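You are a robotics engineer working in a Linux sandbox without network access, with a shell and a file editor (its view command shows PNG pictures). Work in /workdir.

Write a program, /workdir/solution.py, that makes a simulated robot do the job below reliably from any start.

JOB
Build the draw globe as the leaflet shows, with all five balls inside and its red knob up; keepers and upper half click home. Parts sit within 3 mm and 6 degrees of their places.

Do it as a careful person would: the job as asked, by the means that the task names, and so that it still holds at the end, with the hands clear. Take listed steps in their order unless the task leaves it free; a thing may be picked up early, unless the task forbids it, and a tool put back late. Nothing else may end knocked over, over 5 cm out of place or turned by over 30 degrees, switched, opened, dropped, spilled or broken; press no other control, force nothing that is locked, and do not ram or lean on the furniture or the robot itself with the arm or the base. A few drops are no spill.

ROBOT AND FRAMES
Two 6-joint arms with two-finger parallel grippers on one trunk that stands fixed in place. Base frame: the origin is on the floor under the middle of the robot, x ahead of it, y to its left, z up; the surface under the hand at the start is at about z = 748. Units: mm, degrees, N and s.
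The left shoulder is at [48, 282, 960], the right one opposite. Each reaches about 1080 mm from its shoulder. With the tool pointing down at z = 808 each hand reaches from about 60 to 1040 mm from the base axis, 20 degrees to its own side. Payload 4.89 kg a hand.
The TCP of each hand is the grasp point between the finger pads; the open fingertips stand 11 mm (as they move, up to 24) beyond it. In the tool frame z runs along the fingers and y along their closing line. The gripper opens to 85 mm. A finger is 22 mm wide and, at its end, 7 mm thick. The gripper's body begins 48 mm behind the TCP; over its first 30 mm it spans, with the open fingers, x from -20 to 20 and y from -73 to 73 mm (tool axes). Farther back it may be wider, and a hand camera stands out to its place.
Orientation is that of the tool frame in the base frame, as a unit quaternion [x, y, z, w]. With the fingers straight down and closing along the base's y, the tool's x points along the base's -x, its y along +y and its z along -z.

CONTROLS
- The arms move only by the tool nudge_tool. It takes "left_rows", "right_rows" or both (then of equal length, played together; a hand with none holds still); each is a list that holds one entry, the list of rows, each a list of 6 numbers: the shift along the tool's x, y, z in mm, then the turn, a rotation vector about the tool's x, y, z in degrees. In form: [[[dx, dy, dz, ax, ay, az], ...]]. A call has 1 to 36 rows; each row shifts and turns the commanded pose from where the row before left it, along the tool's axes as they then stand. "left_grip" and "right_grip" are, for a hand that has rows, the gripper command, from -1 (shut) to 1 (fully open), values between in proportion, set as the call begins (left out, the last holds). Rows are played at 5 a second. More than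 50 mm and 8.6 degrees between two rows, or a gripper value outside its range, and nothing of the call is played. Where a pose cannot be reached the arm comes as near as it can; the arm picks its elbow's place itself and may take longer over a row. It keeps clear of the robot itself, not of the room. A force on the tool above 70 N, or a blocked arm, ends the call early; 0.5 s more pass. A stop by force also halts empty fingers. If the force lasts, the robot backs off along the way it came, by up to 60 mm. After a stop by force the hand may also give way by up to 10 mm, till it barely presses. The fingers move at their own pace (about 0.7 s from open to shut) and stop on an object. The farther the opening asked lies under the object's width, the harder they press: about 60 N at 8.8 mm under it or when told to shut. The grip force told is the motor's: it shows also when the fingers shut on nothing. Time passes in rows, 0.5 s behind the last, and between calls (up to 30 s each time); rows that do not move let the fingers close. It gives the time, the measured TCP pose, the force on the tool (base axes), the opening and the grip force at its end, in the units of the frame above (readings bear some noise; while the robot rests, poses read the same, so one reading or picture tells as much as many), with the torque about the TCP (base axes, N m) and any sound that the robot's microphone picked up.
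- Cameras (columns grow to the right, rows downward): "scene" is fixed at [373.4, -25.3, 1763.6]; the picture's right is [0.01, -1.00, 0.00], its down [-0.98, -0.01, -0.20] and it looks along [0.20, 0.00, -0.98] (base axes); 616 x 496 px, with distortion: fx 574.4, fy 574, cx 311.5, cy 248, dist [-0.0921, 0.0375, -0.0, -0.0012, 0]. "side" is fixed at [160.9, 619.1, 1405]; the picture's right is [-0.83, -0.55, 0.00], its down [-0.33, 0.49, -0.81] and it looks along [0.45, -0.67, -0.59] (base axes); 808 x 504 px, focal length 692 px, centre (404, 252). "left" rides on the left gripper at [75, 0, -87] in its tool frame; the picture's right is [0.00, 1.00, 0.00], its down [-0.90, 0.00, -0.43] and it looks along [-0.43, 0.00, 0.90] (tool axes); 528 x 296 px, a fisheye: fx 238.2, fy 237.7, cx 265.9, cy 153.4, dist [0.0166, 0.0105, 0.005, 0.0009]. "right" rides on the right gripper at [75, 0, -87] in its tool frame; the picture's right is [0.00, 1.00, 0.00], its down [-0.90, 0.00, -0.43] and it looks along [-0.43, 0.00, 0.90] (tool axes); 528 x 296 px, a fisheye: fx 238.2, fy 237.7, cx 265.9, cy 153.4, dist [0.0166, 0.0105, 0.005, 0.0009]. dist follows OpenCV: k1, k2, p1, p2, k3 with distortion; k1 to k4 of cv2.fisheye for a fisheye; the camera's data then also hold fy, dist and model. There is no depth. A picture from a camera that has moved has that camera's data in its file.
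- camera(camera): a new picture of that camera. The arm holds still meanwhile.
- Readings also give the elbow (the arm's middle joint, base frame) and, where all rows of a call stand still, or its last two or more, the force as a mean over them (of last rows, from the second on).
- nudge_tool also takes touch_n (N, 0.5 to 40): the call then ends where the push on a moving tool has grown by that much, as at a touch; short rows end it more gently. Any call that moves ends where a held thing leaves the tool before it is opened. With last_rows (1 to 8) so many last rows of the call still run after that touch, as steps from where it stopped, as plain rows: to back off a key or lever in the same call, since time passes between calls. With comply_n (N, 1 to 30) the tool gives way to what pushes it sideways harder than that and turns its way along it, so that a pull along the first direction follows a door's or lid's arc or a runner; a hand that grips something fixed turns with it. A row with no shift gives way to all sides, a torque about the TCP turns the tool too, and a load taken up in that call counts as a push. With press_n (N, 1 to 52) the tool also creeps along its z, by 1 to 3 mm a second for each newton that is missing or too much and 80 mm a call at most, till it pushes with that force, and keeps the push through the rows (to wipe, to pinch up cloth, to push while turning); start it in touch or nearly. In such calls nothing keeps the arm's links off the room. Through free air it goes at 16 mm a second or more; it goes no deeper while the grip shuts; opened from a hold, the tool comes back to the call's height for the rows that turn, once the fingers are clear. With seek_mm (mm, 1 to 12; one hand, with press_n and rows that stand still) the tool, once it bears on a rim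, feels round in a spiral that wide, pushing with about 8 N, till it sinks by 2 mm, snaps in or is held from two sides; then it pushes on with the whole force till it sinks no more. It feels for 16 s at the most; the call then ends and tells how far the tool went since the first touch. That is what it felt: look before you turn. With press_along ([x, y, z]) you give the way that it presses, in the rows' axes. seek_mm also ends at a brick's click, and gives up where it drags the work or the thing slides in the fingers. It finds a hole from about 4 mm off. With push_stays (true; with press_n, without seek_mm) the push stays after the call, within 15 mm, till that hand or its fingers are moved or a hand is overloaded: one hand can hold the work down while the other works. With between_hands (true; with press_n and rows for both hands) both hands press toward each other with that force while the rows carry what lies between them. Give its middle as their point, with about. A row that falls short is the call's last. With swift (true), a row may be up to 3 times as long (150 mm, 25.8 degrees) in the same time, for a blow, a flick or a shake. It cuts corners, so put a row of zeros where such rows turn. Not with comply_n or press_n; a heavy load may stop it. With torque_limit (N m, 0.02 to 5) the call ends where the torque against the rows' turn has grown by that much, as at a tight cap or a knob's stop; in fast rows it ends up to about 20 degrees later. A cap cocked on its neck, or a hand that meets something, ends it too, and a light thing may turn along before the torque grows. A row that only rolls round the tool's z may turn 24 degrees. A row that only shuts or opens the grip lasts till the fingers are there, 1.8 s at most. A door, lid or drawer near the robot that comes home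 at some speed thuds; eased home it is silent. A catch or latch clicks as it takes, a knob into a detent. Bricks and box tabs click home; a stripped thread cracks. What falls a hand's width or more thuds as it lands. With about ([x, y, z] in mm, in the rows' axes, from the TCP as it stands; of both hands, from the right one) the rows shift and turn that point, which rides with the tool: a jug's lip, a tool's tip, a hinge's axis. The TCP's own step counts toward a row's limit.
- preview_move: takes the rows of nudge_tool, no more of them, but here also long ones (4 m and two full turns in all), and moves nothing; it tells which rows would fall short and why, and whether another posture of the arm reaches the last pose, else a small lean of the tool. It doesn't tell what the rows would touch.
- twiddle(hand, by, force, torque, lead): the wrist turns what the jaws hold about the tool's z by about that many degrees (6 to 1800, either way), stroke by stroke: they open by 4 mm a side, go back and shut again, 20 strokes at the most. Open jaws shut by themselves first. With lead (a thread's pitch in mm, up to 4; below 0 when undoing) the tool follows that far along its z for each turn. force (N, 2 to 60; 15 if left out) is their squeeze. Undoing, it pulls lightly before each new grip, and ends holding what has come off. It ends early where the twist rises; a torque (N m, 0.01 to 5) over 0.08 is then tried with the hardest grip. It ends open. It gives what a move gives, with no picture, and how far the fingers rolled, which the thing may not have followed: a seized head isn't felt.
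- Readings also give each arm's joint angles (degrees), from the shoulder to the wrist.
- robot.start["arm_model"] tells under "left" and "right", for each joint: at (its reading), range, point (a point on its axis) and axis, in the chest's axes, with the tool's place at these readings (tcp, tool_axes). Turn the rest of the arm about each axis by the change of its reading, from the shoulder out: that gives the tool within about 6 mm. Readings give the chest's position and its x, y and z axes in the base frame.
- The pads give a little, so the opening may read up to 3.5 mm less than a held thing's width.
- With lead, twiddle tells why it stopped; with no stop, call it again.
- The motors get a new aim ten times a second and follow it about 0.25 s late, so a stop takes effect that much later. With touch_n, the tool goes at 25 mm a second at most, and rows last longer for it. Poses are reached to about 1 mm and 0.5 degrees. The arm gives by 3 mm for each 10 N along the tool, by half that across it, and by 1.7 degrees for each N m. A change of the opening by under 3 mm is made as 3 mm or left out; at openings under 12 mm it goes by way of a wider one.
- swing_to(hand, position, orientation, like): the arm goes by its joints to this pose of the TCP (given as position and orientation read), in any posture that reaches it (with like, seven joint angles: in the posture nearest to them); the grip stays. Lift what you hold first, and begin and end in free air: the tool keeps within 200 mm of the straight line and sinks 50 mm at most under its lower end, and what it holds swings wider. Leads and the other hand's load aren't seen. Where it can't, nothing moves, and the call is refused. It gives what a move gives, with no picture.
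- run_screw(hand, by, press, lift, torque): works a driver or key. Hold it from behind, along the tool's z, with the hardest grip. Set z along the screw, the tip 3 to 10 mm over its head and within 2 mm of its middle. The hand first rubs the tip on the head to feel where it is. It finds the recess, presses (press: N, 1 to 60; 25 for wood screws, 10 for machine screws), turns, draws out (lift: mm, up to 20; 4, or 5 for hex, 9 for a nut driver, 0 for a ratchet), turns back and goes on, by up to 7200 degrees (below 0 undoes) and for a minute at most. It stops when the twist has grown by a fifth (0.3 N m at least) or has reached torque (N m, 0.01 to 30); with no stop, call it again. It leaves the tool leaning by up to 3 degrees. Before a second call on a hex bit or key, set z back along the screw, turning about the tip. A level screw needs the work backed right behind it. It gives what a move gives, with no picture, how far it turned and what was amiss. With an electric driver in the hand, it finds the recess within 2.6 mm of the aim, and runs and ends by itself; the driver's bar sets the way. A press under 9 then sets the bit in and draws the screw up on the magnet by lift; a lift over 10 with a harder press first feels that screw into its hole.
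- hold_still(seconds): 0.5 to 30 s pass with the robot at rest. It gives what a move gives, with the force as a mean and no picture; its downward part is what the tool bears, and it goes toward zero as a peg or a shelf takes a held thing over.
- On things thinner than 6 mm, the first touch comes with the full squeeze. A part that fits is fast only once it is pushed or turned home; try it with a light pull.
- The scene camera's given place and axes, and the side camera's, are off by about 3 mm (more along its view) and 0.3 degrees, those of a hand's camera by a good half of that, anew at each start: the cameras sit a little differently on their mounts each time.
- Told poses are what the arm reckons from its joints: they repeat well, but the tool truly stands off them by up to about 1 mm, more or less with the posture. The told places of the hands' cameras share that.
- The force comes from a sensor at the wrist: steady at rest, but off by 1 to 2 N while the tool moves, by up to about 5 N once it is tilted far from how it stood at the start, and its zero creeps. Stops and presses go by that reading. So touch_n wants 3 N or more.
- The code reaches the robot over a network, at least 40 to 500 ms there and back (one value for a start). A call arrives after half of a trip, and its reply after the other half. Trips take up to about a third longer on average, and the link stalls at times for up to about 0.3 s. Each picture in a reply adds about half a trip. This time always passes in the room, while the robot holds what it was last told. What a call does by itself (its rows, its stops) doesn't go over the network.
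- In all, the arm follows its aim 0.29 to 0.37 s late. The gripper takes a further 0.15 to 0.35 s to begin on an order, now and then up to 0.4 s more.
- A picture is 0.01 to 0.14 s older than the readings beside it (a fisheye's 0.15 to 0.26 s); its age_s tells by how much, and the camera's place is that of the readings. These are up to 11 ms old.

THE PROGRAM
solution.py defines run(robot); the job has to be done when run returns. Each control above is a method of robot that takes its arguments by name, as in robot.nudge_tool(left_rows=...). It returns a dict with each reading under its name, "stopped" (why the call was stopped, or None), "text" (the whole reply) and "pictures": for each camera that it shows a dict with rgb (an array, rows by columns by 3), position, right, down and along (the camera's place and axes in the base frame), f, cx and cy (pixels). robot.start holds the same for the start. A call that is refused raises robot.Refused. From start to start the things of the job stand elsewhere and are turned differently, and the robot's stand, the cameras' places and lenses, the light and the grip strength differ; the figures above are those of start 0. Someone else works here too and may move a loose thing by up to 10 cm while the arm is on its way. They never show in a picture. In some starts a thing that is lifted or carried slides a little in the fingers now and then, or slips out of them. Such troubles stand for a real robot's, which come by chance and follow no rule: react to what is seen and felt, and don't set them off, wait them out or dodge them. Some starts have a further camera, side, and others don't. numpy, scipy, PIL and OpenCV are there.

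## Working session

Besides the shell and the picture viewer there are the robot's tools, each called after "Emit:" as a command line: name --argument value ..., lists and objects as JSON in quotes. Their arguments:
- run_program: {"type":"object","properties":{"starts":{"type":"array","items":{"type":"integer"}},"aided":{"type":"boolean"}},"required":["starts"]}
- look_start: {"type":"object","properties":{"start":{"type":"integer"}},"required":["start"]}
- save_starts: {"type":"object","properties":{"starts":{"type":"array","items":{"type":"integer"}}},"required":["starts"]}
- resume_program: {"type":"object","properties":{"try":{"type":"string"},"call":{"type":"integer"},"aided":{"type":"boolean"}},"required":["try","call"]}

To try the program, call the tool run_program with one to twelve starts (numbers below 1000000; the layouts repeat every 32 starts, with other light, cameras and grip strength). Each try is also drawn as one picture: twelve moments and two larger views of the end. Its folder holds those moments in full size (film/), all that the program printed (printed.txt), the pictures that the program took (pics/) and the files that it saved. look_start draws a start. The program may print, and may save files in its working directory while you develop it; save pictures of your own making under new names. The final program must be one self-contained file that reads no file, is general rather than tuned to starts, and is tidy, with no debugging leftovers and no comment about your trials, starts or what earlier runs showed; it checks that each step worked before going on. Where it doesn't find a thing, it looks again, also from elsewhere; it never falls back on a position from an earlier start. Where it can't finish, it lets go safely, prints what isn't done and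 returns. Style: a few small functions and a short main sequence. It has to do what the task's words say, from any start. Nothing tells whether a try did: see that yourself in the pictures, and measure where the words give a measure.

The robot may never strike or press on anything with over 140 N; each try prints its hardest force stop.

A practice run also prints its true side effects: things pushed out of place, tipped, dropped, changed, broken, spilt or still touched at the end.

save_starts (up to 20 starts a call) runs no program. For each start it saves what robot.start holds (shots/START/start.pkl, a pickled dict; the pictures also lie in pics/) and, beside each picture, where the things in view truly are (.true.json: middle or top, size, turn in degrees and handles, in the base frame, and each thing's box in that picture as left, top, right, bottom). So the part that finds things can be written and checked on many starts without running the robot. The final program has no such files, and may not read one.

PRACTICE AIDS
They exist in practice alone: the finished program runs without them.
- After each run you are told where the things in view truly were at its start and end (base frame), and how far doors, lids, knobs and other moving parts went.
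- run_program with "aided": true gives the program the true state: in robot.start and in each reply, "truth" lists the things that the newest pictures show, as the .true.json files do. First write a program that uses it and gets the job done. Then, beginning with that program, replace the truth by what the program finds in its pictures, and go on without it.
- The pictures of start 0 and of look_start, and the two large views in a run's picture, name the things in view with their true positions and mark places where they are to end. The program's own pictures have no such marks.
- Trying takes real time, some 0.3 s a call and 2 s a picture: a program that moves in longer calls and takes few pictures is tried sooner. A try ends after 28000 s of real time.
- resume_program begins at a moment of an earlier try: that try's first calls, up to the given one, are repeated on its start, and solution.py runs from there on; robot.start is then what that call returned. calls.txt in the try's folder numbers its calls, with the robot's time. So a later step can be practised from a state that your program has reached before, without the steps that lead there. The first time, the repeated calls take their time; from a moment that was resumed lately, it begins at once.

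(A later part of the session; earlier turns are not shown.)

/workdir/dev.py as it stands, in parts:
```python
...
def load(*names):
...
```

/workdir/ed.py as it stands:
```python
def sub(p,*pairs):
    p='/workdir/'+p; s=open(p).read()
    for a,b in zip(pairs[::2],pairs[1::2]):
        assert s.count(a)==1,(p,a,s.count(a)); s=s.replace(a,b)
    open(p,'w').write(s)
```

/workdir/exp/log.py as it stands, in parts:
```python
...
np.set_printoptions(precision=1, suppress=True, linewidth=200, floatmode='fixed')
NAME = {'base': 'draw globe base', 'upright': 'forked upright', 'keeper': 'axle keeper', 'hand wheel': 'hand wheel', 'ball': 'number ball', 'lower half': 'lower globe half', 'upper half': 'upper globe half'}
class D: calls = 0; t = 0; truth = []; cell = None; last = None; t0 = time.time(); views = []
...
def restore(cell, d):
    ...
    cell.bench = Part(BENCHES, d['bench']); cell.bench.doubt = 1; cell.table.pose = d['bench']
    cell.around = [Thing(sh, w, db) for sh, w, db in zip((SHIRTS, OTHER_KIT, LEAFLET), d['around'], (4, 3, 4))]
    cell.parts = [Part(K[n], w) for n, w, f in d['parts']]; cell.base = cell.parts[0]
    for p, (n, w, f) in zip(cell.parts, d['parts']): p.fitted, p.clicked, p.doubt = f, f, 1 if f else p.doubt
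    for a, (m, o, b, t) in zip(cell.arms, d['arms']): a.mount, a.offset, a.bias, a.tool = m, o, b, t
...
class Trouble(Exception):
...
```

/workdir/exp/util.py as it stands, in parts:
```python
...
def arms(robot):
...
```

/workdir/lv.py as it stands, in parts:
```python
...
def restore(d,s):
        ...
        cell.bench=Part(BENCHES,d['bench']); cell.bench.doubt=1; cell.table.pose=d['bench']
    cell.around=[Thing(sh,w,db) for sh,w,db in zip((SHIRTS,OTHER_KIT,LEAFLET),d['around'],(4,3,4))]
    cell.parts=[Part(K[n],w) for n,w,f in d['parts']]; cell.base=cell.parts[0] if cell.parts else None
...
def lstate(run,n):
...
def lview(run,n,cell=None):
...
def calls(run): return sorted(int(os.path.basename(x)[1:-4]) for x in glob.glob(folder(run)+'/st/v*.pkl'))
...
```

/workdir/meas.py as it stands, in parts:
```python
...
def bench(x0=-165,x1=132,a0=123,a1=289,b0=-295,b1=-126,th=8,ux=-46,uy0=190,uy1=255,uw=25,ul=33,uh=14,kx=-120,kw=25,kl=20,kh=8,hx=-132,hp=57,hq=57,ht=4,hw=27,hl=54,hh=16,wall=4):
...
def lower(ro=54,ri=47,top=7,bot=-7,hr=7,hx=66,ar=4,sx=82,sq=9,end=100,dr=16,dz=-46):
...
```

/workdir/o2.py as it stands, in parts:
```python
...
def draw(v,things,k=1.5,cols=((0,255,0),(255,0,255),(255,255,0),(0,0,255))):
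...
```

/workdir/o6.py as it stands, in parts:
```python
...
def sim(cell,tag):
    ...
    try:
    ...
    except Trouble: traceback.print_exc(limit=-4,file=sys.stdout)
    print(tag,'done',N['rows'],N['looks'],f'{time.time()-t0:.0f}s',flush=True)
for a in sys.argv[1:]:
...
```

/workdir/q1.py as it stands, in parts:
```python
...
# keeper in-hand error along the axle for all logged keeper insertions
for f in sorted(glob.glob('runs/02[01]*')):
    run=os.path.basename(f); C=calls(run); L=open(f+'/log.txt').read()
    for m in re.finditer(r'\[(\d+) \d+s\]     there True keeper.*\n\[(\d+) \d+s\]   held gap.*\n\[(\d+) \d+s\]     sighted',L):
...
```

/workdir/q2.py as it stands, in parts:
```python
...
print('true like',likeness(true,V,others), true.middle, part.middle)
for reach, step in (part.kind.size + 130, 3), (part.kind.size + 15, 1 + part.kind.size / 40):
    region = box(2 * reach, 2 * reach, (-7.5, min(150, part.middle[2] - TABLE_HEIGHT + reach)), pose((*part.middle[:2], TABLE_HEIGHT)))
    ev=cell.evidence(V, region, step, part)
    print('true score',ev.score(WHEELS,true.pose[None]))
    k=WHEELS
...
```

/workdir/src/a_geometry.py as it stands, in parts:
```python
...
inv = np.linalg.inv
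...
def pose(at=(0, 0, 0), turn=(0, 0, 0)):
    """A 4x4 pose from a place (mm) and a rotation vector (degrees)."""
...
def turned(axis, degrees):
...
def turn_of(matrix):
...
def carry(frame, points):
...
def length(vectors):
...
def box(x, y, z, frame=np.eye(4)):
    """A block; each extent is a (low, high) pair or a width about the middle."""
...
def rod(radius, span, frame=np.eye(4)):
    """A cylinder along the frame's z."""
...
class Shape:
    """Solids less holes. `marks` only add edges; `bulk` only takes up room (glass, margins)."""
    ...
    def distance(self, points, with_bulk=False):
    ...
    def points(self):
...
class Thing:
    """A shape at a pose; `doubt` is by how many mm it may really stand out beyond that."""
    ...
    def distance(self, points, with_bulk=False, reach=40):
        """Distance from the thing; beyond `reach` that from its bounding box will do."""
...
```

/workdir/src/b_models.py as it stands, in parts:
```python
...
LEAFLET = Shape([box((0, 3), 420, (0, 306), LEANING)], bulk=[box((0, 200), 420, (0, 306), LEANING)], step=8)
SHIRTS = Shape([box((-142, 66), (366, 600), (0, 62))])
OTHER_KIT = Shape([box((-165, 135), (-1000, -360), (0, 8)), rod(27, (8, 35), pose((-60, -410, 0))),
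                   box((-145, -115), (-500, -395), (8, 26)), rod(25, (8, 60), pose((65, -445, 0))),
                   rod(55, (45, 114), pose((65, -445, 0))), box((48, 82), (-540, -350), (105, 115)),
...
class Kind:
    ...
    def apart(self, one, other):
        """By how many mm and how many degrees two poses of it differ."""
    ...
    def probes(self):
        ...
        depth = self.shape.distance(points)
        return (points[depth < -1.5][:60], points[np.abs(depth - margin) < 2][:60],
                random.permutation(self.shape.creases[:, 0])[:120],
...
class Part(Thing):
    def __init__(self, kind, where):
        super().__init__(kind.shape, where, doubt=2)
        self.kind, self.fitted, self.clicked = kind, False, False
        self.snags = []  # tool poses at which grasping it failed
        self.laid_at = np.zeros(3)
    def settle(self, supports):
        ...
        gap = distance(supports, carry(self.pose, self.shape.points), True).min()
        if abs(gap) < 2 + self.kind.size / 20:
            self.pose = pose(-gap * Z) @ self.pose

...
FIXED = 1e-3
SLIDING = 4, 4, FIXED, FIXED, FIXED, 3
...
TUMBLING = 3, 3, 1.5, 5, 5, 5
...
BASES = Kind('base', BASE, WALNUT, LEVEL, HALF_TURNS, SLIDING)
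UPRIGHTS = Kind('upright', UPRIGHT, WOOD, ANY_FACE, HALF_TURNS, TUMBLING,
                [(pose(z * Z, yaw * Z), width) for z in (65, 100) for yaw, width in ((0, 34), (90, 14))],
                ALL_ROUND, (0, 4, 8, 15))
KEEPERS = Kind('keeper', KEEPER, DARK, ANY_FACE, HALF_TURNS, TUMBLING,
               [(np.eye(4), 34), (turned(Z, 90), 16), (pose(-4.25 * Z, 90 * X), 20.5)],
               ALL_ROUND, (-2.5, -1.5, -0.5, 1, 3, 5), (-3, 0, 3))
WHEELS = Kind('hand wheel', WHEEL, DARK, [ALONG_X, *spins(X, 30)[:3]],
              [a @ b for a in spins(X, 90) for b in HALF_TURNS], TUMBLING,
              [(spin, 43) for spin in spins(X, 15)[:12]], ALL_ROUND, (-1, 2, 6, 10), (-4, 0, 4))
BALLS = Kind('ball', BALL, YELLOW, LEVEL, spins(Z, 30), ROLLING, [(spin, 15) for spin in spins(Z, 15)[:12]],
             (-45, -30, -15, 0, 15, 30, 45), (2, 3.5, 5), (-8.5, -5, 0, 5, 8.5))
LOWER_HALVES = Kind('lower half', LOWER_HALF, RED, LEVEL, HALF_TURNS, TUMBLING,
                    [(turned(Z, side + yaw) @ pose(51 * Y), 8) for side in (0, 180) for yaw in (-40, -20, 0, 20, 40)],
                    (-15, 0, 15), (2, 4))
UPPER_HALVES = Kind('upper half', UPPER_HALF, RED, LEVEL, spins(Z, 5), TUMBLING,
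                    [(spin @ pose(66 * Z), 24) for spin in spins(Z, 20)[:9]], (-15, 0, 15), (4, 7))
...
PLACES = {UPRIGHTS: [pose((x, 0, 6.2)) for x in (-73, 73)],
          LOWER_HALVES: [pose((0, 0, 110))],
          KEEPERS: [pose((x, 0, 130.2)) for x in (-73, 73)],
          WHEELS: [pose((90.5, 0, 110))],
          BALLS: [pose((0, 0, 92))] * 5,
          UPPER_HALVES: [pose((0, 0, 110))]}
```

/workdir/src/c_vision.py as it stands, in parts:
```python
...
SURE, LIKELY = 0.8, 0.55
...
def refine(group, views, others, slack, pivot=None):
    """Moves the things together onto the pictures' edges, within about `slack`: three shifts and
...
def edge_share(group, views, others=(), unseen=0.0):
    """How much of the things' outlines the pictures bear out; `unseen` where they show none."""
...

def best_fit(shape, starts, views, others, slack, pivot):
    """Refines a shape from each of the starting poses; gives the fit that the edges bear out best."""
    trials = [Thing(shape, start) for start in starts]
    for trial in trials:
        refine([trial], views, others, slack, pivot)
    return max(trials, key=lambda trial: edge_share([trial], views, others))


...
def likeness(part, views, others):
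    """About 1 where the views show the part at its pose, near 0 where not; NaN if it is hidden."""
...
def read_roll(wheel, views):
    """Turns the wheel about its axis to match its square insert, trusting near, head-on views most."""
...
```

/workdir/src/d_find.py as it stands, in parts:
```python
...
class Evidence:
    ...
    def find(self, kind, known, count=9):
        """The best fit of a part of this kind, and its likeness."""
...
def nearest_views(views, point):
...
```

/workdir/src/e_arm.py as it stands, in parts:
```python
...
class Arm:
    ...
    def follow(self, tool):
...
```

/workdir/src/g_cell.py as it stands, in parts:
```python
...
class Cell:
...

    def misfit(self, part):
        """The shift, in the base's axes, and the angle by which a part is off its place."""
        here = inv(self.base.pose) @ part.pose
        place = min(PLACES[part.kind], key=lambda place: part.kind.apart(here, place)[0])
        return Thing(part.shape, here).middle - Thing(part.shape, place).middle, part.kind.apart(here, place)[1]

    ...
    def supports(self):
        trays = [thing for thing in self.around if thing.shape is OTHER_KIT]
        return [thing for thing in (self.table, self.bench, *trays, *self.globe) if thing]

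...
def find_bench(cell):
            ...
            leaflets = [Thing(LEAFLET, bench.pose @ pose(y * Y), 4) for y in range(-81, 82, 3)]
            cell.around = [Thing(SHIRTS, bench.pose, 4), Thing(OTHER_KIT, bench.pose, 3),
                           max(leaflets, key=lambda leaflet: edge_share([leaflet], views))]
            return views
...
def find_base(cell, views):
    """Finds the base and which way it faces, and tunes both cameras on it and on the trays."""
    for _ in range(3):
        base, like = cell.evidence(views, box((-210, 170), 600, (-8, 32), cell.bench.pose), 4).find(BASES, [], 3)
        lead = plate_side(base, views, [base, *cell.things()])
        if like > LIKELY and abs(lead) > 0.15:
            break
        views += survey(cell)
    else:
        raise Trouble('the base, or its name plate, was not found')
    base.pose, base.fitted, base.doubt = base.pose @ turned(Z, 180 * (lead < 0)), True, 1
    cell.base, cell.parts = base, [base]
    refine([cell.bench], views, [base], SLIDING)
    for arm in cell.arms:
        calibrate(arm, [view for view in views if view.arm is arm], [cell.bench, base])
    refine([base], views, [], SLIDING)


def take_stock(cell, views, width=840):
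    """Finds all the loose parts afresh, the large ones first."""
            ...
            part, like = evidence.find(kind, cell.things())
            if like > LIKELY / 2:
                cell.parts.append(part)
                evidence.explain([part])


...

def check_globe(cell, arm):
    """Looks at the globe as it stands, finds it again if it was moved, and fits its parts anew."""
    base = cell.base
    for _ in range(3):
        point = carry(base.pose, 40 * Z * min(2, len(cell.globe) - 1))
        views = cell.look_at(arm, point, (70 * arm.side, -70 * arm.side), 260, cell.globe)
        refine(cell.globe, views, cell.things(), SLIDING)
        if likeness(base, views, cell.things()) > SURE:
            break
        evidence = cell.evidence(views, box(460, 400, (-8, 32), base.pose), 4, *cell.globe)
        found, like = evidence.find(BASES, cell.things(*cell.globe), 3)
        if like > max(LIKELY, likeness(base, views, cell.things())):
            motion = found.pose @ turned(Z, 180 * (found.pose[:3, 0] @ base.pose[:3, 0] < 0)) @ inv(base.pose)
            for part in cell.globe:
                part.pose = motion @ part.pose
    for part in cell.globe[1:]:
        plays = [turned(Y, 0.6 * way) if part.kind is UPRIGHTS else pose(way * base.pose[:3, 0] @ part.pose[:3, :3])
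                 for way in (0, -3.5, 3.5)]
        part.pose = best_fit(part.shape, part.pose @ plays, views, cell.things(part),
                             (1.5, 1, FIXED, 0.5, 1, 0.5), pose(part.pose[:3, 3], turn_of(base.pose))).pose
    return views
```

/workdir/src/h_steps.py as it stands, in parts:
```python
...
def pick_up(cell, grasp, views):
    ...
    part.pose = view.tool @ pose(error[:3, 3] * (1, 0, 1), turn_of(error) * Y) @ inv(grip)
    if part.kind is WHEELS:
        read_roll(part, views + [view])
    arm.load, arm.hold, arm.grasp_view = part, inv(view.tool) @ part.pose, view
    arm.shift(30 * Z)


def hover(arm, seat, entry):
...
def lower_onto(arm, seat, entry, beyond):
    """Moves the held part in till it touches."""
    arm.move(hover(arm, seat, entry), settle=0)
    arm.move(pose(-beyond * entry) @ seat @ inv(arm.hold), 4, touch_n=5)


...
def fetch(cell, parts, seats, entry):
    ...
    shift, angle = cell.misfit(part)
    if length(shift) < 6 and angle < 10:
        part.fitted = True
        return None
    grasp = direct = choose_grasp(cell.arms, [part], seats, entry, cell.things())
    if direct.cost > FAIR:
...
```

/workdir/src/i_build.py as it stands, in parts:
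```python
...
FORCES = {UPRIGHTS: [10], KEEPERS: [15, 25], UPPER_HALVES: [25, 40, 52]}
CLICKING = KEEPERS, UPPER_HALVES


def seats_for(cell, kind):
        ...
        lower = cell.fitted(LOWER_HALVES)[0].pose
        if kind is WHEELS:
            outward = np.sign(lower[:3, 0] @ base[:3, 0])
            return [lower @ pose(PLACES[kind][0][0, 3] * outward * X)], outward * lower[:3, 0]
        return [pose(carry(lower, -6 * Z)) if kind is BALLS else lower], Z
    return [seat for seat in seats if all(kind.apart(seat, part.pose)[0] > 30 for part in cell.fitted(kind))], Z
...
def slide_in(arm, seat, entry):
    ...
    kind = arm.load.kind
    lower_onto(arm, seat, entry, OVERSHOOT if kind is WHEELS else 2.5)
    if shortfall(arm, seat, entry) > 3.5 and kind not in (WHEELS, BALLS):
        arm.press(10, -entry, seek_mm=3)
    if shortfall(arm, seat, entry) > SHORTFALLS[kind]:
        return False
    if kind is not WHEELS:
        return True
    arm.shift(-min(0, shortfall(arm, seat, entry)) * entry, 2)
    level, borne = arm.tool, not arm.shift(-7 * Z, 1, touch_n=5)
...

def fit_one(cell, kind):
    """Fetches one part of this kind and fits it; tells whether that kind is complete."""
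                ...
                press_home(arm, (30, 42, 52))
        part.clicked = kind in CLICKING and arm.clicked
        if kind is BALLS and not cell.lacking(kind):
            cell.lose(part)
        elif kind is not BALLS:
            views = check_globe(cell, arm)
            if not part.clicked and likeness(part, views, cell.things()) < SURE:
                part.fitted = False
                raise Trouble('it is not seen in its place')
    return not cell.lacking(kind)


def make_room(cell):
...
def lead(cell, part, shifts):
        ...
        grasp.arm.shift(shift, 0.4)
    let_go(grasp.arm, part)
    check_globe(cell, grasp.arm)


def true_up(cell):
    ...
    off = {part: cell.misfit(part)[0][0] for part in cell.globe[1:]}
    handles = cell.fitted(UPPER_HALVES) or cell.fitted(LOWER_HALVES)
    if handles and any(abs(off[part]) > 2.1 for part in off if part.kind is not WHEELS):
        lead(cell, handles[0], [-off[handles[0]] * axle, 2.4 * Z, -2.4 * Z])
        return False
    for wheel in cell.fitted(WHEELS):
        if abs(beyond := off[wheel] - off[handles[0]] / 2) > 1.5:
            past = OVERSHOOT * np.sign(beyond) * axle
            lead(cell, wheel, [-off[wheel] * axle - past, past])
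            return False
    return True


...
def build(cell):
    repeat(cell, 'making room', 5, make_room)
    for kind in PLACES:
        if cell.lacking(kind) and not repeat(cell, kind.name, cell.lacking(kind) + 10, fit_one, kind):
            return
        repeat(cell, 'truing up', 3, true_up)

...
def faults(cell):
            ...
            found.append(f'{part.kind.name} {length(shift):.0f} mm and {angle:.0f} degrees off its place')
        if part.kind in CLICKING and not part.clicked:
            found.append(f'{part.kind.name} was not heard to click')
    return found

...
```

View /workdir/v/a.png

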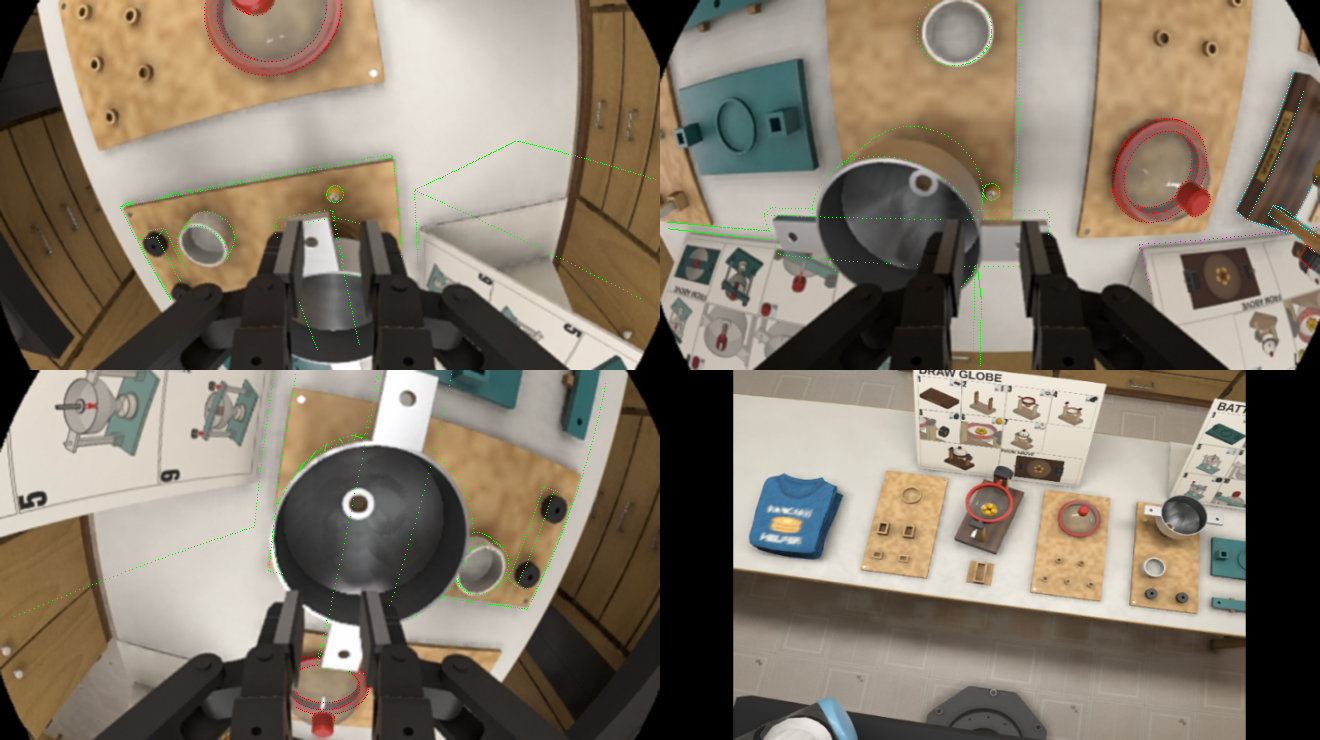

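```bash
cd /workdir
rm -rf src_bak6; cp -r src src_bak6; python - <<'EOF'
from ed import sub
sub('src/c_vision.py','''def best_fit(shape, starts, views, others, slack, pivot):
    """Refines a shape from each of the starting poses; gives the fit that the edges bear out best."""
    trials = [Thing(shape, start) for start in starts]
    for trial in trials:
        refine([trial], views, others, slack, pivot)
    return max(trials, key=lambda trial: edge_share([trial], views, others))
''','''def scan(thing, poses, views, others):
    """Puts the thing in that one of the poses which the pictures' edges bear out best."""
    thing.pose = max(poses, key=lambda where: edge_share([Thing(thing.shape, where)], views, others))
''')
sub('src/g_cell.py','''    base = cell.base
    for _ in range(3):
        point = carry(base.pose, 40 * Z * min(2, len(cell.globe) - 1))
        views = cell.look_at(arm, point, (70 * arm.side, -70 * arm.side), 260, cell.globe)
        refine(cell.globe, views, cell.things(), SLIDING)
        if likeness(base, views, cell.things()) > SURE:
            break
        evidence = cell.evidence(views, box(460, 400, (-8, 32), base.pose), 4, *cell.globe)
        found, like = evidence.find(BASES, cell.things(*cell.globe), 3)
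        if like > max(LIKELY, likeness(base, views, cell.things())):
            motion = found.pose @ turned(Z, 180 * (found.pose[:3, 0] @ base.pose[:3, 0] < 0)) @ inv(base.pose)
            for part in cell.globe:
                part.pose = motion @ part.pose
    for part in cell.globe[1:]:
        plays = [turned(Y, 0.6 * way) if part.kind is UPRIGHTS else pose(way * base.pose[:3, 0] @ part.pose[:3, :3])
                 for way in (0, -3.5, 3.5)]
        part.pose = best_fit(part.shape, part.pose @ plays, views, cell.things(part),
                             (1.5, 1, FIXED, 0.5, 1, 0.5), pose(part.pose[:3, 3], turn_of(base.pose))).pose
    return views
''','''    for _ in range(3):
        point = carry(cell.base.pose, 40 * Z * min(2, len(cell.globe) - 1))
        views = cell.look_at(arm, point, (70 * arm.side, -70 * arm.side), 260, cell.globe)
        if follow_base(cell, views):
            break
    for part in cell.globe[1:]:
        place, others = cell.base.pose @ cell.place_of(part), cell.things(part)
        plays = [turned(Y, way / 2) if part.kind is UPRIGHTS else pose(way * X)
                 for way in range(-6, 17 if part.kind is WHEELS else 7)]
        scan(part, place @ plays @ min(part.kind.twins, key=lambda twin: length(turn_of(place @ twin @ inv(part.pose)))),
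             views, others)
        refine([part], views, others, (1, 1, FIXED, 0.5, 1, 0.5), pose(part.pose[:3, 3], turn_of(place)))
    return views
''','''def check_globe(cell, arm):''','''def follow_base(cell, views):
    """Fits the base to new views and takes the globe along; tells whether it was still about there."""
    base, before, others = cell.base, cell.base.pose, cell.things(cell.base)
    scan(base, [before @ pose(shift * X) for shift in range(-20, 21)], views, others)
    refine([base], views, others, SLIDING)
    like = np.nan_to_num(likeness(base, views, others))
    if like < SURE:
        evidence = cell.evidence(views, box(460, 400, (-8, 32), before), 4, *cell.globe)
        found, found_like = evidence.find(BASES, cell.things(*cell.globe), 3)
        better = found_like > max(LIKELY, like)
        base.pose = found.pose @ turned(Z, 180 * (found.pose[:3, 0] @ before[:3, 0] < 0)) if better else before
    for part in cell.globe[1:]:
        part.pose = base.pose @ inv(before) @ part.pose
    return like >= SURE


def check_globe(cell, arm):''','''    def misfit(self, part):
        """The shift, in the base's axes, and the angle by which a part is off its place."""
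        here = inv(self.base.pose) @ part.pose
        place = min(PLACES[part.kind], key=lambda place: part.kind.apart(here, place)[0])
''','''    def place_of(self, part):
        return min(PLACES[part.kind], key=lambda place: part.kind.apart(part.pose, self.base.pose @ place)[0])

    def misfit(self, part):
        """The shift, in the base's axes, and the angle by which a part is off its place."""
        here, place = inv(self.base.pose) @ part.pose, self.place_of(part)
''')
EOF
cat > q3.py <<'EOF'
"""check_globe replay on logged views, against truth"""
from lv import *
import re
rng=np.random.default_rng(0); E=collections.defaultdict(list)
for f in sorted(glob.glob('runs/'+sys.argv[1]+'*')):
    run=os.path.basename(f); C=calls(run); L=open(f+'/log.txt').read()
    for m in list(re.finditer(r'\[(\d+) \d+s\]     globe (.*) base moved',L))[2::int(sys.argv[2])]:
        n=int(m[1]); a=C[C.index(n)-1]
        cell,v=lview(run,n); V=[lview(run,a,cell)[1],v]
        for arm in cell.arms: arm.load=None
        cell.look_at=lambda *a,**k:V
        T={}
        for t in V[0].truth+v.truth: T[t['name'],tuple(np.round(np.array(t['centre'])/9))]=t
        T=list(T.values()); B=[t for t in T if t['name']=='draw globe base'][0]
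        kick=pose(cell.base.pose[:3,0]*rng.uniform(-10,10))
        for p in cell.globe: p.pose=kick@p.pose
        t0=time.time(); check_globe(cell,v.arm); out=[]
        old=[float(x) for x in re.findall(r'\[\s*(-?\d+\.\d)',m[2])]
        for p,o in zip(cell.globe[1:],old):
            c=[t for t in T if t['name']==NAME[p.kind.name] and length(t['centre']-p.middle)<35]
            if not c: out.append('--'); continue
            true=(np.array(c[0]['centre'])-B['centre'])@cell.base.pose[:3,0]-cell.place_of(p)[0,3]
            e=cell.misfit(p)[0][0]-true; E[p.kind.name].append((e,o-true))
            if max(abs(e),abs(o-true))>1.8: out.append(f'{p.kind.name[:3]} true {true:.1f} new {e+true:.1f} old {o:.1f}')
        if out: print(run,n,f'{time.time()-t0:.0f}s',(cell.base.middle-B['centre'])[:2],*out,flush=True)
for k,e in E.items(): print(k,len(e),'rms new/old',np.sqrt(np.mean(np.square(e),0)),'max',np.abs(e).max(0))
EOF
(timeout 570 python q3.py 021_start5 1 > /tmp/a.txt 2>&1 &) ; timeout 570 python q3.py 021_start[34] 1; sleep 5; cat /tmp/a.txt
```

```text
021_start34 858 7s [ 0.43 -0.43] upr true 0.0 new 0.6 old 2.0
021_start48 246 6s [0.   0.38] upr true -1.0 new 0.0 old 0.8
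021_start48 425 7s [0.18 0.53] upr true -0.0 new -1.7 old -1.9
lower half 29 rms new/old [0.36 0.58] max [0.62 1.5 ]
upright 58 rms new/old [0.54 0.87] max [1.71 2.  ]
keeper 46 rms new/old [0.47 0.71] max [1.01 1.57]
hand wheel 15 rms new/old [0.44 0.59] max [1.12 1.1 ]
upper half 7 rms new/old [0.46 0.56] max [0.67 1.  ]
021_start50 116 4s [ 0.08 -1.64] --
021_start50 258 5s [ 0.8  -1.49] low true -3.0 new -3.0 old -9.5 upr true -1.0 new -1.0 old -7.4 upr true 0.1 new -0.0 old -6.5 han true 3.6 new 3.9 old -2.4 kee true -2.0 new -2.0 old -8.7 kee true 0.1 new -1.0 old -4.8
021_start50 277 6s [ 0.9 -1.2] low true 2.0 new 2.0 old -2.5 upr true 0.0 new 0.2 old -1.8 han true 8.5 new 9.1 old -8.0 kee true -3.1 new -3.7 old -5.2
021_start50 292 6s [ 0.55 -1.26] han true 7.6 new 8.0 old -8.9
021_start50 307 6s [ 0.31 -1.45] --
021_start54 369 7s [-0.5   1.72] upr true -1.0 new -0.1 old 1.1 kee true -1.0 new -0.5 old 0.9 kee true -1.0 new 1.1 old 2.0
021_start55 223 6s [ 0.12 -0.39] upr true 0.0 new 2.1 old 2.2
```

```bash
cd /workdir && python - <<'EOF'
from ed import sub
sub('src/g_cell.py','''        scan(part, place @ plays @ min(part.kind.twins, key=lambda twin: length(turn_of(place @ twin @ inv(part.pose)))),
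             views, others)
''','''        scan(part, place @ plays, views, others)
''','''def take_stock(cell, views, width=840):''','''def read_turn(cell, part, views):
    """Settles the turn of a round part, which its outline hardly tells."""
    if part.kind is WHEELS:
        read_roll(part, views)
    if part.kind is BALLS:
        part.pose = pose(part.middle, turn_of(cell.bench.pose))
    if part.kind is LOWER_HALVES:
        scan(part, [part.pose @ turned(Z, angle) for angle in np.arange(0, 180, 1.5)], views, cell.things(part))
        refine([part], views, cell.things(part), SLIDING)


def take_stock(cell, views, width=840):''','''            if like > LIKELY / 2:
                cell.parts.append(part)
''','''            if like > LIKELY / 2:
                read_turn(cell, part, nearest_views(views, part.middle))
                cell.parts.append(part)
''','''    for reach, step in (part.kind.size + 130, 3), (part.kind.size + 15, 1 + part.kind.size / 40):
        if like > SURE:
            break
''','''    size = part.kind.size
    for reach, step, enough in (size + 130, 3, SURE if part.snags else LIKELY), (size + 15, 1 + size / 40, SURE):
        if like > enough:
            continue
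''','''    if part.kind is WHEELS:
        read_roll(part, views)
    if part.kind is BALLS:
        part.pose = pose(part.middle, turn_of(cell.bench.pose))
    return like
''','''    read_turn(cell, part, views)
    return like
''','''        trays = [thing for thing in self.around if thing.shape is OTHER_KIT]
''','''        trays = [thing for thing in self.around if thing.shape is OTHER_TRAY]
''','''            cell.around = [Thing(SHIRTS, bench.pose, 4), Thing(OTHER_KIT, bench.pose, 3),
''','''            cell.around = [Thing(SHIRTS, bench.pose, 4), Thing(OTHER_KIT, bench.pose, 3), Thing(OTHER_TRAY, bench.pose),
''')
sub('src/b_models.py','''OTHER_KIT = Shape([box((-165, 135), (-1000, -360), (0, 8)), rod(27, (8, 35), pose((-60, -410, 0))),
''','''OTHER_TRAY = Shape([box((-165, 135), (-525, -360), (0, 8))])
OTHER_KIT = Shape([box((-165, 135), (-1000, -535), (0, 50)), rod(27, (8, 35), pose((-60, -410, 0))),
''','''        return (points[depth < -1.5][:60], points''','''        plain = Shape(self.shape.solids, self.shape.holes + self.shape.marks).distance(points) < -1.5
        return (points[plain][:60], points''','''        if abs(gap) < 2 + self.kind.size / 20:
''','''        if -2 - self.kind.size / 20 < gap < 6:
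''')
sub('src/i_build.py','''        if kind is WHEELS:
            outward = np.sign(lower[:3, 0] @ base[:3, 0])
            return [lower @ pose(PLACES[kind][0][0, 3] * outward * X)], outward * lower[:3, 0]
''','''        if kind is WHEELS:
            return [lower @ pose(PLACES[kind][0][0, 3] * X)], lower[:3, 0]
''','''    lower_onto(arm, seat, entry, OVERSHOOT if kind is WHEELS else 2.5)
    if shortfall(arm, seat, entry) > 3.5 and kind not in (WHEELS, BALLS):
        arm.press(10, -entry, seek_mm=3)
    if shortfall(arm, seat, entry) > SHORTFALLS[kind]:
        return False
    if kind is not WHEELS:
        return True
''','''    touched = lower_onto(arm, seat, entry, 2.5 if kind is BALLS else OVERSHOOT)
    if shortfall(arm, seat, entry) > 3.5 and kind not in (WHEELS, BALLS):
        arm.press(10, -entry, seek_mm=3)
    if shortfall(arm, seat, entry) > SHORTFALLS[kind]:
        return False
    if kind is not WHEELS:
        return touched or kind is BALLS
''','''def fit_one(cell, kind):''','''def confirm(cell, arm, part):
    """Looks at the globe after work on a part, which counts as loose again if it is not seen there."""
    views = check_globe(cell, arm)
    if part.kind not in CLICKING and likeness(part, views, cell.things()) < SURE:
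        part.fitted = False
        raise Trouble('it is not seen in its place')


def fit_one(cell, kind):''','''        part.clicked = kind in CLICKING and arm.clicked
        if kind is BALLS and not cell.lacking(kind):
            cell.lose(part)
        elif kind is not BALLS:
            views = check_globe(cell, arm)
            if not part.clicked and likeness(part, views, cell.things()) < SURE:
                part.fitted = False
                raise Trouble('it is not seen in its place')
''','''        if kind is not BALLS:
            confirm(cell, arm, part)
        elif not cell.lacking(kind):
            cell.lose(part)
        if kind in CLICKING and not arm.clicked:
            part.fitted = False
            raise Trouble('it did not click')
''','''    let_go(grasp.arm, part)
    check_globe(cell, grasp.arm)
''','''    let_go(grasp.arm, part)
    confirm(cell, grasp.arm, part)
''','''    repeat(cell, 'making room', 5, make_room)
    for kind in PLACES:
        if cell.lacking(kind) and not repeat(cell, kind.name, cell.lacking(kind) + 10, fit_one, kind):
            return
''','''    """Takes the leaflet's steps in turn, going back to one that has come undone."""
    repeat(cell, 'making room', 5, make_room)
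    for _ in range(len(PLACES) + 2):
        kind = next(filter(cell.lacking, PLACES), None)
        if not kind or not repeat(cell, kind.name, cell.lacking(kind) + 10, fit_one, kind):
            return
''','''        if part.kind in CLICKING and not part.clicked:
            found.append(f'{part.kind.name} was not heard to click')
''','','''    handles = cell.fitted(UPPER_HALVES) or cell.fitted(LOWER_HALVES)
    if handles and any(abs(off[part]) > 2.1 for part in off if part.kind is not WHEELS):
        lead(cell, handles[0], [-off[handles[0]] * axle, 2.4 * Z, -2.4 * Z])
        return False
    for wheel in cell.fitted(WHEELS):
        if abs(beyond := off[wheel] - off[handles[0]] / 2) > 1.5:
            past = OVERSHOOT * np.sign(beyond) * axle
            lead(cell, wheel, [-off[wheel] * axle - past, past])
            return False
    return True
''','''    for half in cell.fitted(UPPER_HALVES) or cell.fitted(LOWER_HALVES):
        astray = [wheel for wheel in cell.fitted(WHEELS) if abs(off[wheel] - off[half] / 2) > 1.5]
        worst = max(abs(off[part]) for part in off if part.kind is not WHEELS)
        if worst > 2.1 or any(abs(off[half]) > abs(off[wheel]) for wheel in astray):
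            lead(cell, half, [-off[half] * axle, 2.4 * Z, -2.4 * Z])
            return False
        for wheel in astray:
            past = OVERSHOOT * np.sign(off[wheel]) * axle
            lead(cell, wheel, [-off[wheel] * axle - past, past])
            return False
    return True
''')
sub('src/b_models.py','''        self.kind, self.fitted, self.clicked = kind, False, False
''','''        self.kind, self.fitted = kind, False
''')
sub('src/h_steps.py','''    """Moves the held part in till it touches."""
    arm.move(hover(arm, seat, entry), settle=0)
    arm.move(pose(-beyond * entry) @ seat @ inv(arm.hold), 4, touch_n=5)
''','''    """Moves the held part in till it touches; tells whether it did."""
    arm.move(hover(arm, seat, entry), settle=0)
    return not arm.move(pose(-beyond * entry) @ seat @ inv(arm.hold), 4, touch_n=5)
''','''    if length(shift) < 6 and angle < 10:
        part.fitted = True
        return None
''','''    if length(shift) < 6 and angle < 10 and part.kind not in CLICKING:
        part.fitted = True
        check_globe(cell, arm)
        return None
''')
sub('src/i_build.py','CLICKING = KEEPERS, UPPER_HALVES\n','')
open('src/b_models.py','a').write('CLICKING = KEEPERS, UPPER_HALVES\n')
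for f in 'lv.py','o1.py':
    sub(f,"cell.around=[Thing(sh,w,db) for sh,w,db in zip((SHIRTS,OTHER_KIT,LEAFLET),d['around'],(4,3,4))]","cell.around=[Thing(SHIRTS,d['around'][0],4),Thing(OTHER_KIT,d['around'][0],3),Thing(OTHER_TRAY,d['around'][0]),Thing(LEAFLET,d['around'][-1],4)] if d['around'] else []")
sub('exp/log.py',"cell.around = [Thing(sh, w, db) for sh, w, db in zip((SHIRTS, OTHER_KIT, LEAFLET), d['around'], (4, 3, 4))]","cell.around = [Thing(SHIRTS,d['around'][0],4),Thing(OTHER_KIT,d['around'][0],3),Thing(OTHER_TRAY,d['around'][0]),Thing(LEAFLET,d['around'][-1],4)]",
 "p.fitted, p.clicked, p.doubt = f, f, 1","p.fitted, p.doubt = f, 1")
EOF
python q2.py 2>&1 | head -20; python - <<'EOF'
from lv import *
run='021_start36'; ims=[]
cell,v=lview(run,40); print([ (t['name'],((inv(cell.bench.pose)@[*t['centre'],1])[:3]).round(),t['size']) for n in (26,28,30,324,326) for t in lview(run,n)[1].truth if t['centre'][1]<-250 and 'ball' not in t['name']][:14])
for n in 6,28,326,324:
    c,v=lview(run,n,cell); ims.append(draw(v,cell.around[1:3],1.25))
cv2.imwrite('v/a.png',np.vstack([np.hstack(ims[:2]),np.hstack(ims[2:])]))
EOF
```

```text
[ WARN:0@6.549] global loadsave.cpp:1063 imwrite_ Unsupported depth image for selected encoder is fallbacked to CV_8U.
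true like 1.0775852365661003 [ 692.21 -165.38  761.62] [ 690.77 -142.39  750.  ]
true score [0.48]
0.7393141 0.32116583560375456 0.09928082 2.4999874
   [ 1. 32.] [0.63] [ 692. -165.  762.]
   [ 2. 11.] [0.59] [ 692. -165.  764.]
   [14. 85.] [0.52] [ 704. -164.  770.]
   [78. 85.] [0.55] [ 701. -121.  826.]
   [66. 91.] [0.5] [ 700. -123.  812.]
   [70. 92.] [0.5] [ 701. -123.  817.]
   [120.  91.] [0.49] [751. -64. 787.]
   [104.  81.] [0.49] [ 702. -121.  855.]
   [106.  78.] [0.45] [ 698. -128.  860.]
true score [0.65]
0.7426119 0.31114773220486114 0.21745858 0.6048522
   [1. 5.] [0.7] [ 692. -165.  762.]
   [ 1. 28.] [0.66] [ 692. -165.  761.]
   [15. 85.] [0.58] [ 703. -162.  772.]
[('drip catcher', array([ -57., -408.,   21.]), [52.0, 52.0, 26.0]), ('batter funnel', array([  68., -443.,   60.]), [186.0, 107.0, 105.0]), ('thumb nut', array([-127., -408.,   16.]), [28.0, 28.0, 17.0]), ('batter funnel', array([  68., -443.,   60.]), [186.0, 107.0, 105.0]), ('drip catcher', array([ -57., -408.,   21.]), [52.0, 52.0, 26.0]), ('thumb nut', array([-127., -408.,   16.]), [28.0, 28.0, 17.0]), ('batter funnel', array([  68., -443.,   60.]), [186.0, 107.0, 105.0]), ('drip catcher', array([ -57., -408.,   21.]), [52.0, 52.0, 26.0]), ('thumb nut', array([-127., -408.,   16.]), [28.0, 28.0, 17.0])]
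```

View /workdir/v/a.png

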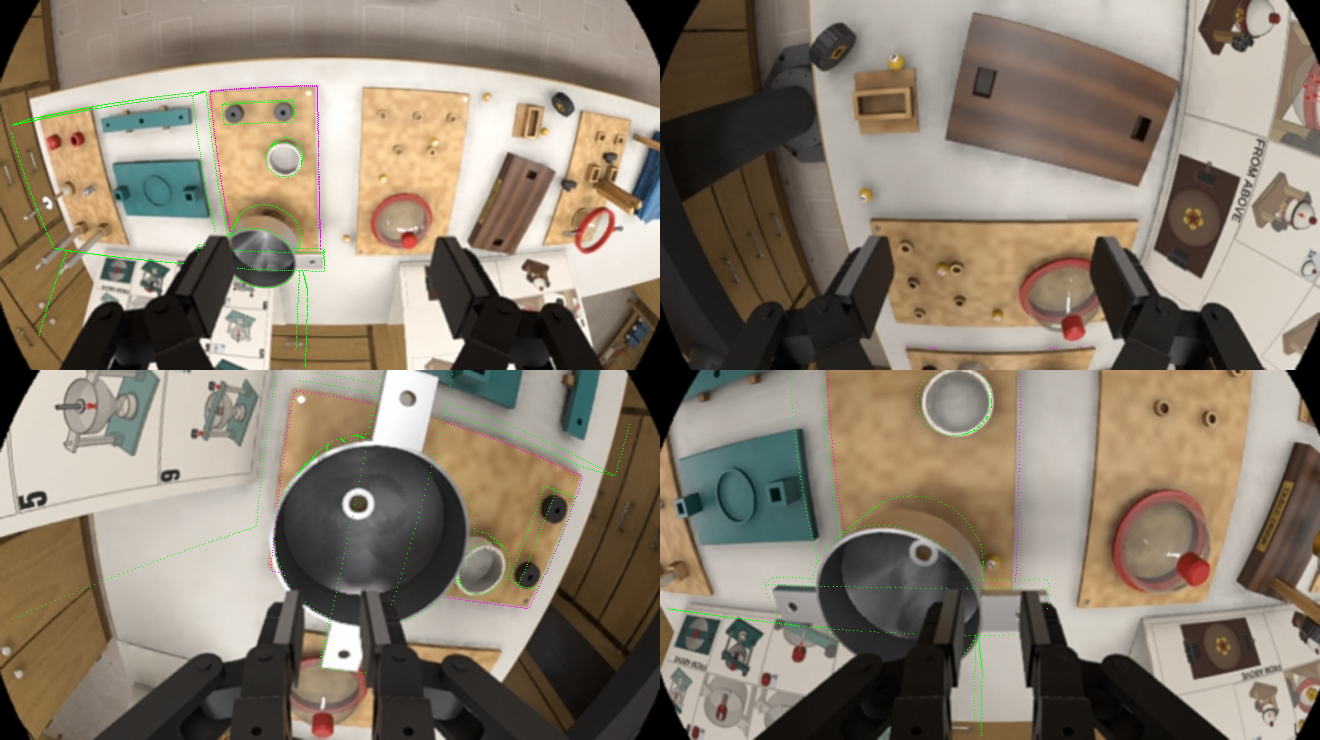

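```bash
cd /workdir && python - <<'EOF'
from ed import sub
sub('src/b_models.py','rod(25, (8, 60), pose((65, -445, 0)))','rod(46, (8, 60), pose((65, -445, 0)))')
EOF
cat > q4.py <<'EOF'
from lv import *
cell=lstate('021_start36',326); part=cell.loose(BALLS)[0]; things=cell.things(part); arm=cell.arms[1]
BALLS.choices=(BALLS.choices[0],range(-75,76,15),*BALLS.choices[2:])
grips,w,c=BALLS.grips; picks=part.pose@grips
r=arm.risk(picks,things,25); a=awkwardness(arm,picks)
for i in np.argsort(10*r+a+4*(1-c))[:12]:
    t=picks[i]; print(f'risk {r[i]:.2f} awk {a[i]:.1f} c {c[i]:.2f} z',t[:3,2],'x',t[:3,0],'vert',arm.risk([pose(h*Z)@t for h in (10,25,50,100)],things,25),'ax',arm.risk([t@pose(-h*Z) for h in (10,25,50,100)],things,25))
EOF
python q4.py
```

```text
risk 4.35 awk 1.9 c 0.47 z [-0.23 -0.84 -0.5 ] x [-0.13 -0.48  0.87] vert [0.68 2.68 6.62 3.47] ax [0.43 0.02 0.01 0.66]
risk 4.61 awk 0.7 c 0.77 z [-0.36 -0.61 -0.71] x [-0.36 -0.61  0.71] vert [2.72 3.14 7.62 5.18] ax [0.32 0.06 0.05 0.96]
risk 4.60 awk 0.7 c 0.65 z [-0.36 -0.61 -0.71] x [-0.36 -0.61  0.71] vert [0.77 0.63 5.61 5.72] ax [0.33 0.13 0.12 1.13]
risk 4.61 awk 1.1 c 0.77 z [-0.36 -0.61 -0.71] x [ 0.36  0.61 -0.71] vert [2.72 3.15 7.62 5.18] ax [ 0.35  0.56  6.92 16.36]
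risk 4.69 awk 0.7 c 0.65 z [-0.36 -0.61 -0.71] x [-0.36 -0.61  0.71] vert [4.48 6.68 7.9  5.88] ax [0.75 0.05 0.03 0.81]
risk 4.69 awk 1.1 c 0.65 z [-0.36 -0.61 -0.71] x [ 0.36  0.61 -0.71] vert [4.48 6.68 7.9  5.88] ax [ 0.76  0.23  3.86 13.  ]
risk 4.69 awk 1.1 c 0.65 z [-0.36 -0.61 -0.71] x [ 0.36  0.61 -0.71] vert [0.78 0.64 5.61 5.72] ax [ 0.46  2.04  9.97 19.73]
risk 4.91 awk 0.7 c 0.65 z [-0.18 -0.68 -0.71] x [-0.18 -0.68  0.71] vert [3.05 0.72 6.12 5.72] ax [0.32 0.01 0.   0.  ]
risk 4.99 awk 0.7 c 0.47 z [-0.18 -0.68 -0.71] x [-0.18 -0.68  0.71] vert [0.97 0.44 5.36 5.88] ax [1.44 0.   0.   0.  ]
risk 5.08 awk 0.7 c 0.47 z [-0.36 -0.61 -0.71] x [-0.36 -0.61  0.71] vert [0.5  0.22 4.37 5.88] ax [1.61 0.22 0.22 1.3 ]
risk 5.16 awk 0.7 c 0.65 z [-0.   -0.71 -0.71] x [-0.   -0.71  0.71] vert [3.68 0.99 6.12 5.72] ax [0.36 0.01 0.   0.  ]
risk 5.24 awk 0.7 c 0.78 z [-0.36 -0.61 -0.71] x [-0.36 -0.61  0.71] vert [1.03 0.61 6.14 5.77] ax [0.59 0.13 0.12 1.09]
```

```bash
cd /workdir && cat o6.py; ls /tmp/cell*.pkl | tr '\n' ' '; timeout 500 python o6.py 8 2>&1 | tail -40
```

```text
"""kinematic dry run with perfect vision on cached cells (o6.py 5) or on a logged state (o6.py 017_start5:40)"""
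from lv import *
import traceback
def sim(cell,tag):
    t0=time.time(); N={'rows':0,'looks':0}
    def play(arm,tools,settle=2,gap=None,**o):
        N['rows']+=len(tools)+settle; arm.reading=dict(arm.reading); arm.clicked=True
        if tools:
            ok=arm.posture(np.array(tools))[0]<0.02
            if not ok.all(): print(tag,'  unreachable rows in',[f.name for f in traceback.extract_stack()[-4:-1]])
            arm.follow(tools[-1])
        if gap is not None: arm.reading[arm.name+'_finger_gap']=gap or N.get('w',0)
        return o.get("touch_n")!=5 or len(tools)>10
    def look(arm): N['looks']+=1; return types.SimpleNamespace(tool=arm.tool,arm=arm)
    Arm.play,Arm.look=play,look
    g.update(refine=lambda *a:None,likeness=lambda *a:1.,edge_share=lambda *a:.6,still_there=lambda *a:True,read_roll=lambda *a:None,has_slid=lambda *a:False,colour_at=lambda *a:[0],take_stock=lambda *a:None)
    def pick(cell,gr,views): N['w']=gr.width; N['g']=gr; pick_up(cell,gr,views)
    def lay(cell,arm,seat): p=arm.load; lay_down(cell,arm,seat); p.pose=seat; print(tag,'  stopover',p.kind.name)
    g.update(pick_up=pick,lay_down=lay,prepare=lambda c:None)
    def tr(s,m): print(tag,'TROUBLE',m,[f.name for f in traceback.extract_stack()[-6:-1]]); raise SystemError
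    Trouble.__init__=tr
    try:
        survey(cell); build(cell); [cell.park(a) for a in cell.arms]
    except SystemError: pickle.dump([(a.tool,a.hold) for a in cell.arms],open('/tmp/fail.pkl','wb'))
    except Trouble: traceback.print_exc(limit=-4,file=sys.stdout)
    print(tag,'done',N['rows'],N['looks'],f'{time.time()-t0:.0f}s',flush=True)
for a in sys.argv[1:]:
    sim(lstate(*a.split(':')) if ':' in a else cached(int(a))[0],a)
/tmp/cell1.pkl /tmp/cell14.pkl /tmp/cell15.pkl /tmp/cell16.pkl /tmp/cell17.pkl /tmp/cell21.pkl /tmp/cell24.pkl /tmp/cell27.pkl /tmp/cell3.pkl /tmp/cell5.pkl /tmp/cell8.pkl /tmp/cell9.pkl 8 TROUBLE it does not go in ['sim', 'build', 'repeat', 'fit_one', 'insert']
8 done 666 33 2s
```

```bash
cd /workdir && cat > q5.py <<'EOF'
"""lower half yaw on logged inspect views"""
from lv import *
import re
for f in sorted(glob.glob('runs/02[01]*')):
    run=os.path.basename(f); C=calls(run); L=open(f+'/log.txt').read()
    for m in re.finditer(r'\[(\d+) \d+s\]     like relocate lower half (\S+)',L):
        n=int(m[1]); i=C.index(n); cell,v=lview(run,n); V=[lview(run,a,cell)[1] for a in C[i-2:i]]+[v]
        if float(m[2])<.5: continue
        part=cell.loose(LOWER_HALVES)[0]; t=[t for w in V for t in w.truth if t['name']=='lower globe half'][0]
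        refine([part],V,cell.things(part),TUMBLING); part.pose=part.pose@turned(Z,70)
        t0=time.time(); read_turn(cell,part,V); yaw=np.degrees(np.arctan2(part.pose[1,0],part.pose[0,0]))
        sh=[edge_share([Thing(part.shape,part.pose@turned(Z,a))],V,cell.things(part)) for a in range(0,180,10)]
        print(run,n,f'{time.time()-t0:.0f}s yaw err {(yaw-t["yaw"]+90)%180-90:.1f} share {sh[0]:.2f} next {max(sh[1:]):.2f}',flush=True)
EOF
timeout 560 python q5.py
```

```text
020_start35 122 8s yaw err 0.1 share 0.67 next 0.59
020_start38 97 8s yaw err -0.0 share 0.69 next 0.60
020_start40 97 9s yaw err 0.0 share 0.67 next 0.59
020_start42 97 8s yaw err 0.1 share 0.69 next 0.61
020_start43 97 8s yaw err -0.0 share 0.68 next 0.60
020_start44 99 8s yaw err 0.0 share 0.63 next 0.55
020_start45 97 8s yaw err 0.1 share 0.70 next 0.62
020_start47 97 8s yaw err 0.2 share 0.68 next 0.61
020_start56 98 7s yaw err 0.1 share 0.71 next 0.62
021_start34 99 7s yaw err 0.1 share 0.66 next 0.58
021_start36 98 7s yaw err -0.0 share 0.68 next 0.59
021_start45 97 8s yaw err 0.0 share 0.68 next 0.61
021_start48 99 8s yaw err -0.1 share 0.71 next 0.63
021_start50 98 8s yaw err 0.1 share 0.68 next 0.60
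021_start50 129 7s yaw err 0.0 share 0.70 next 0.66
021_start52 120 7s yaw err 0.2 share 0.70 next 0.60
021_start54 98 7s yaw err 0.1 share 0.69 next 0.60
021_start55 97 8s yaw err 0.0 share 0.69 next 0.61
```

```bash
cd /workdir && python - <<'EOF'
from ed import sub
sub('o6.py','''        return o.get("touch_n")!=5 or len(tools)>10''','''        if o.get("touch_n")==5 and len(tools)>10 and arm.load.kind not in (WHEELS,BALLS) and sys._getframe(3).f_code.co_name=='slide_in': arm.follow(pose(6*Z)@arm.tool); return False
        return o.get("touch_n")!=5 or len(tools)>10''',"g.update(refine=lambda *a:None,","g.update(scan=lambda t,poses,*a:setattr(t,'pose',poses[20 if t.kind is BASES else 6] if t.fitted else poses[0]),refine=lambda *a:None,")
EOF
(timeout 570 python o6.py 1 3 5 9 14 15 > /tmp/a.txt 2>&1 &); timeout 570 python o6.py 8 16 17 21 24 27 2>&1 | tail -40; cat /tmp/a.txt
```

```text
8   stopover keeper
8 TROUBLE there is no room to grasp it ['fit_one', 'fetch', 'pick', 'pick_up', 'reach_for']
8 done 1168 56 177s
16   stopover keeper
16   stopover keeper
16 done 2856 128 88s
17   stopover keeper
17 done 2659 123 73s
21   stopover keeper
21 done 2480 123 37s
24   stopover keeper
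24 done 2743 126 101s
27   stopover keeper
27   stopover keeper
27 done 2763 128 54s
1   stopover keeper
1   stopover keeper
1 done 2830 128 191s
3 TROUBLE there is no room to touch it ['make_room', 'fetch', 'drag', '__enter__', 'fingertips_on']
3 done 258 19 48s
5   stopover keeper
5 done 2767 126 49s
9   stopover keeper
9   stopover keeper
9 done 2879 131 31s
14   stopover keeper
14 done 2670 123 37s
15   stopover keeper
15   stopover keeper
15 done 2837 128 44s
```

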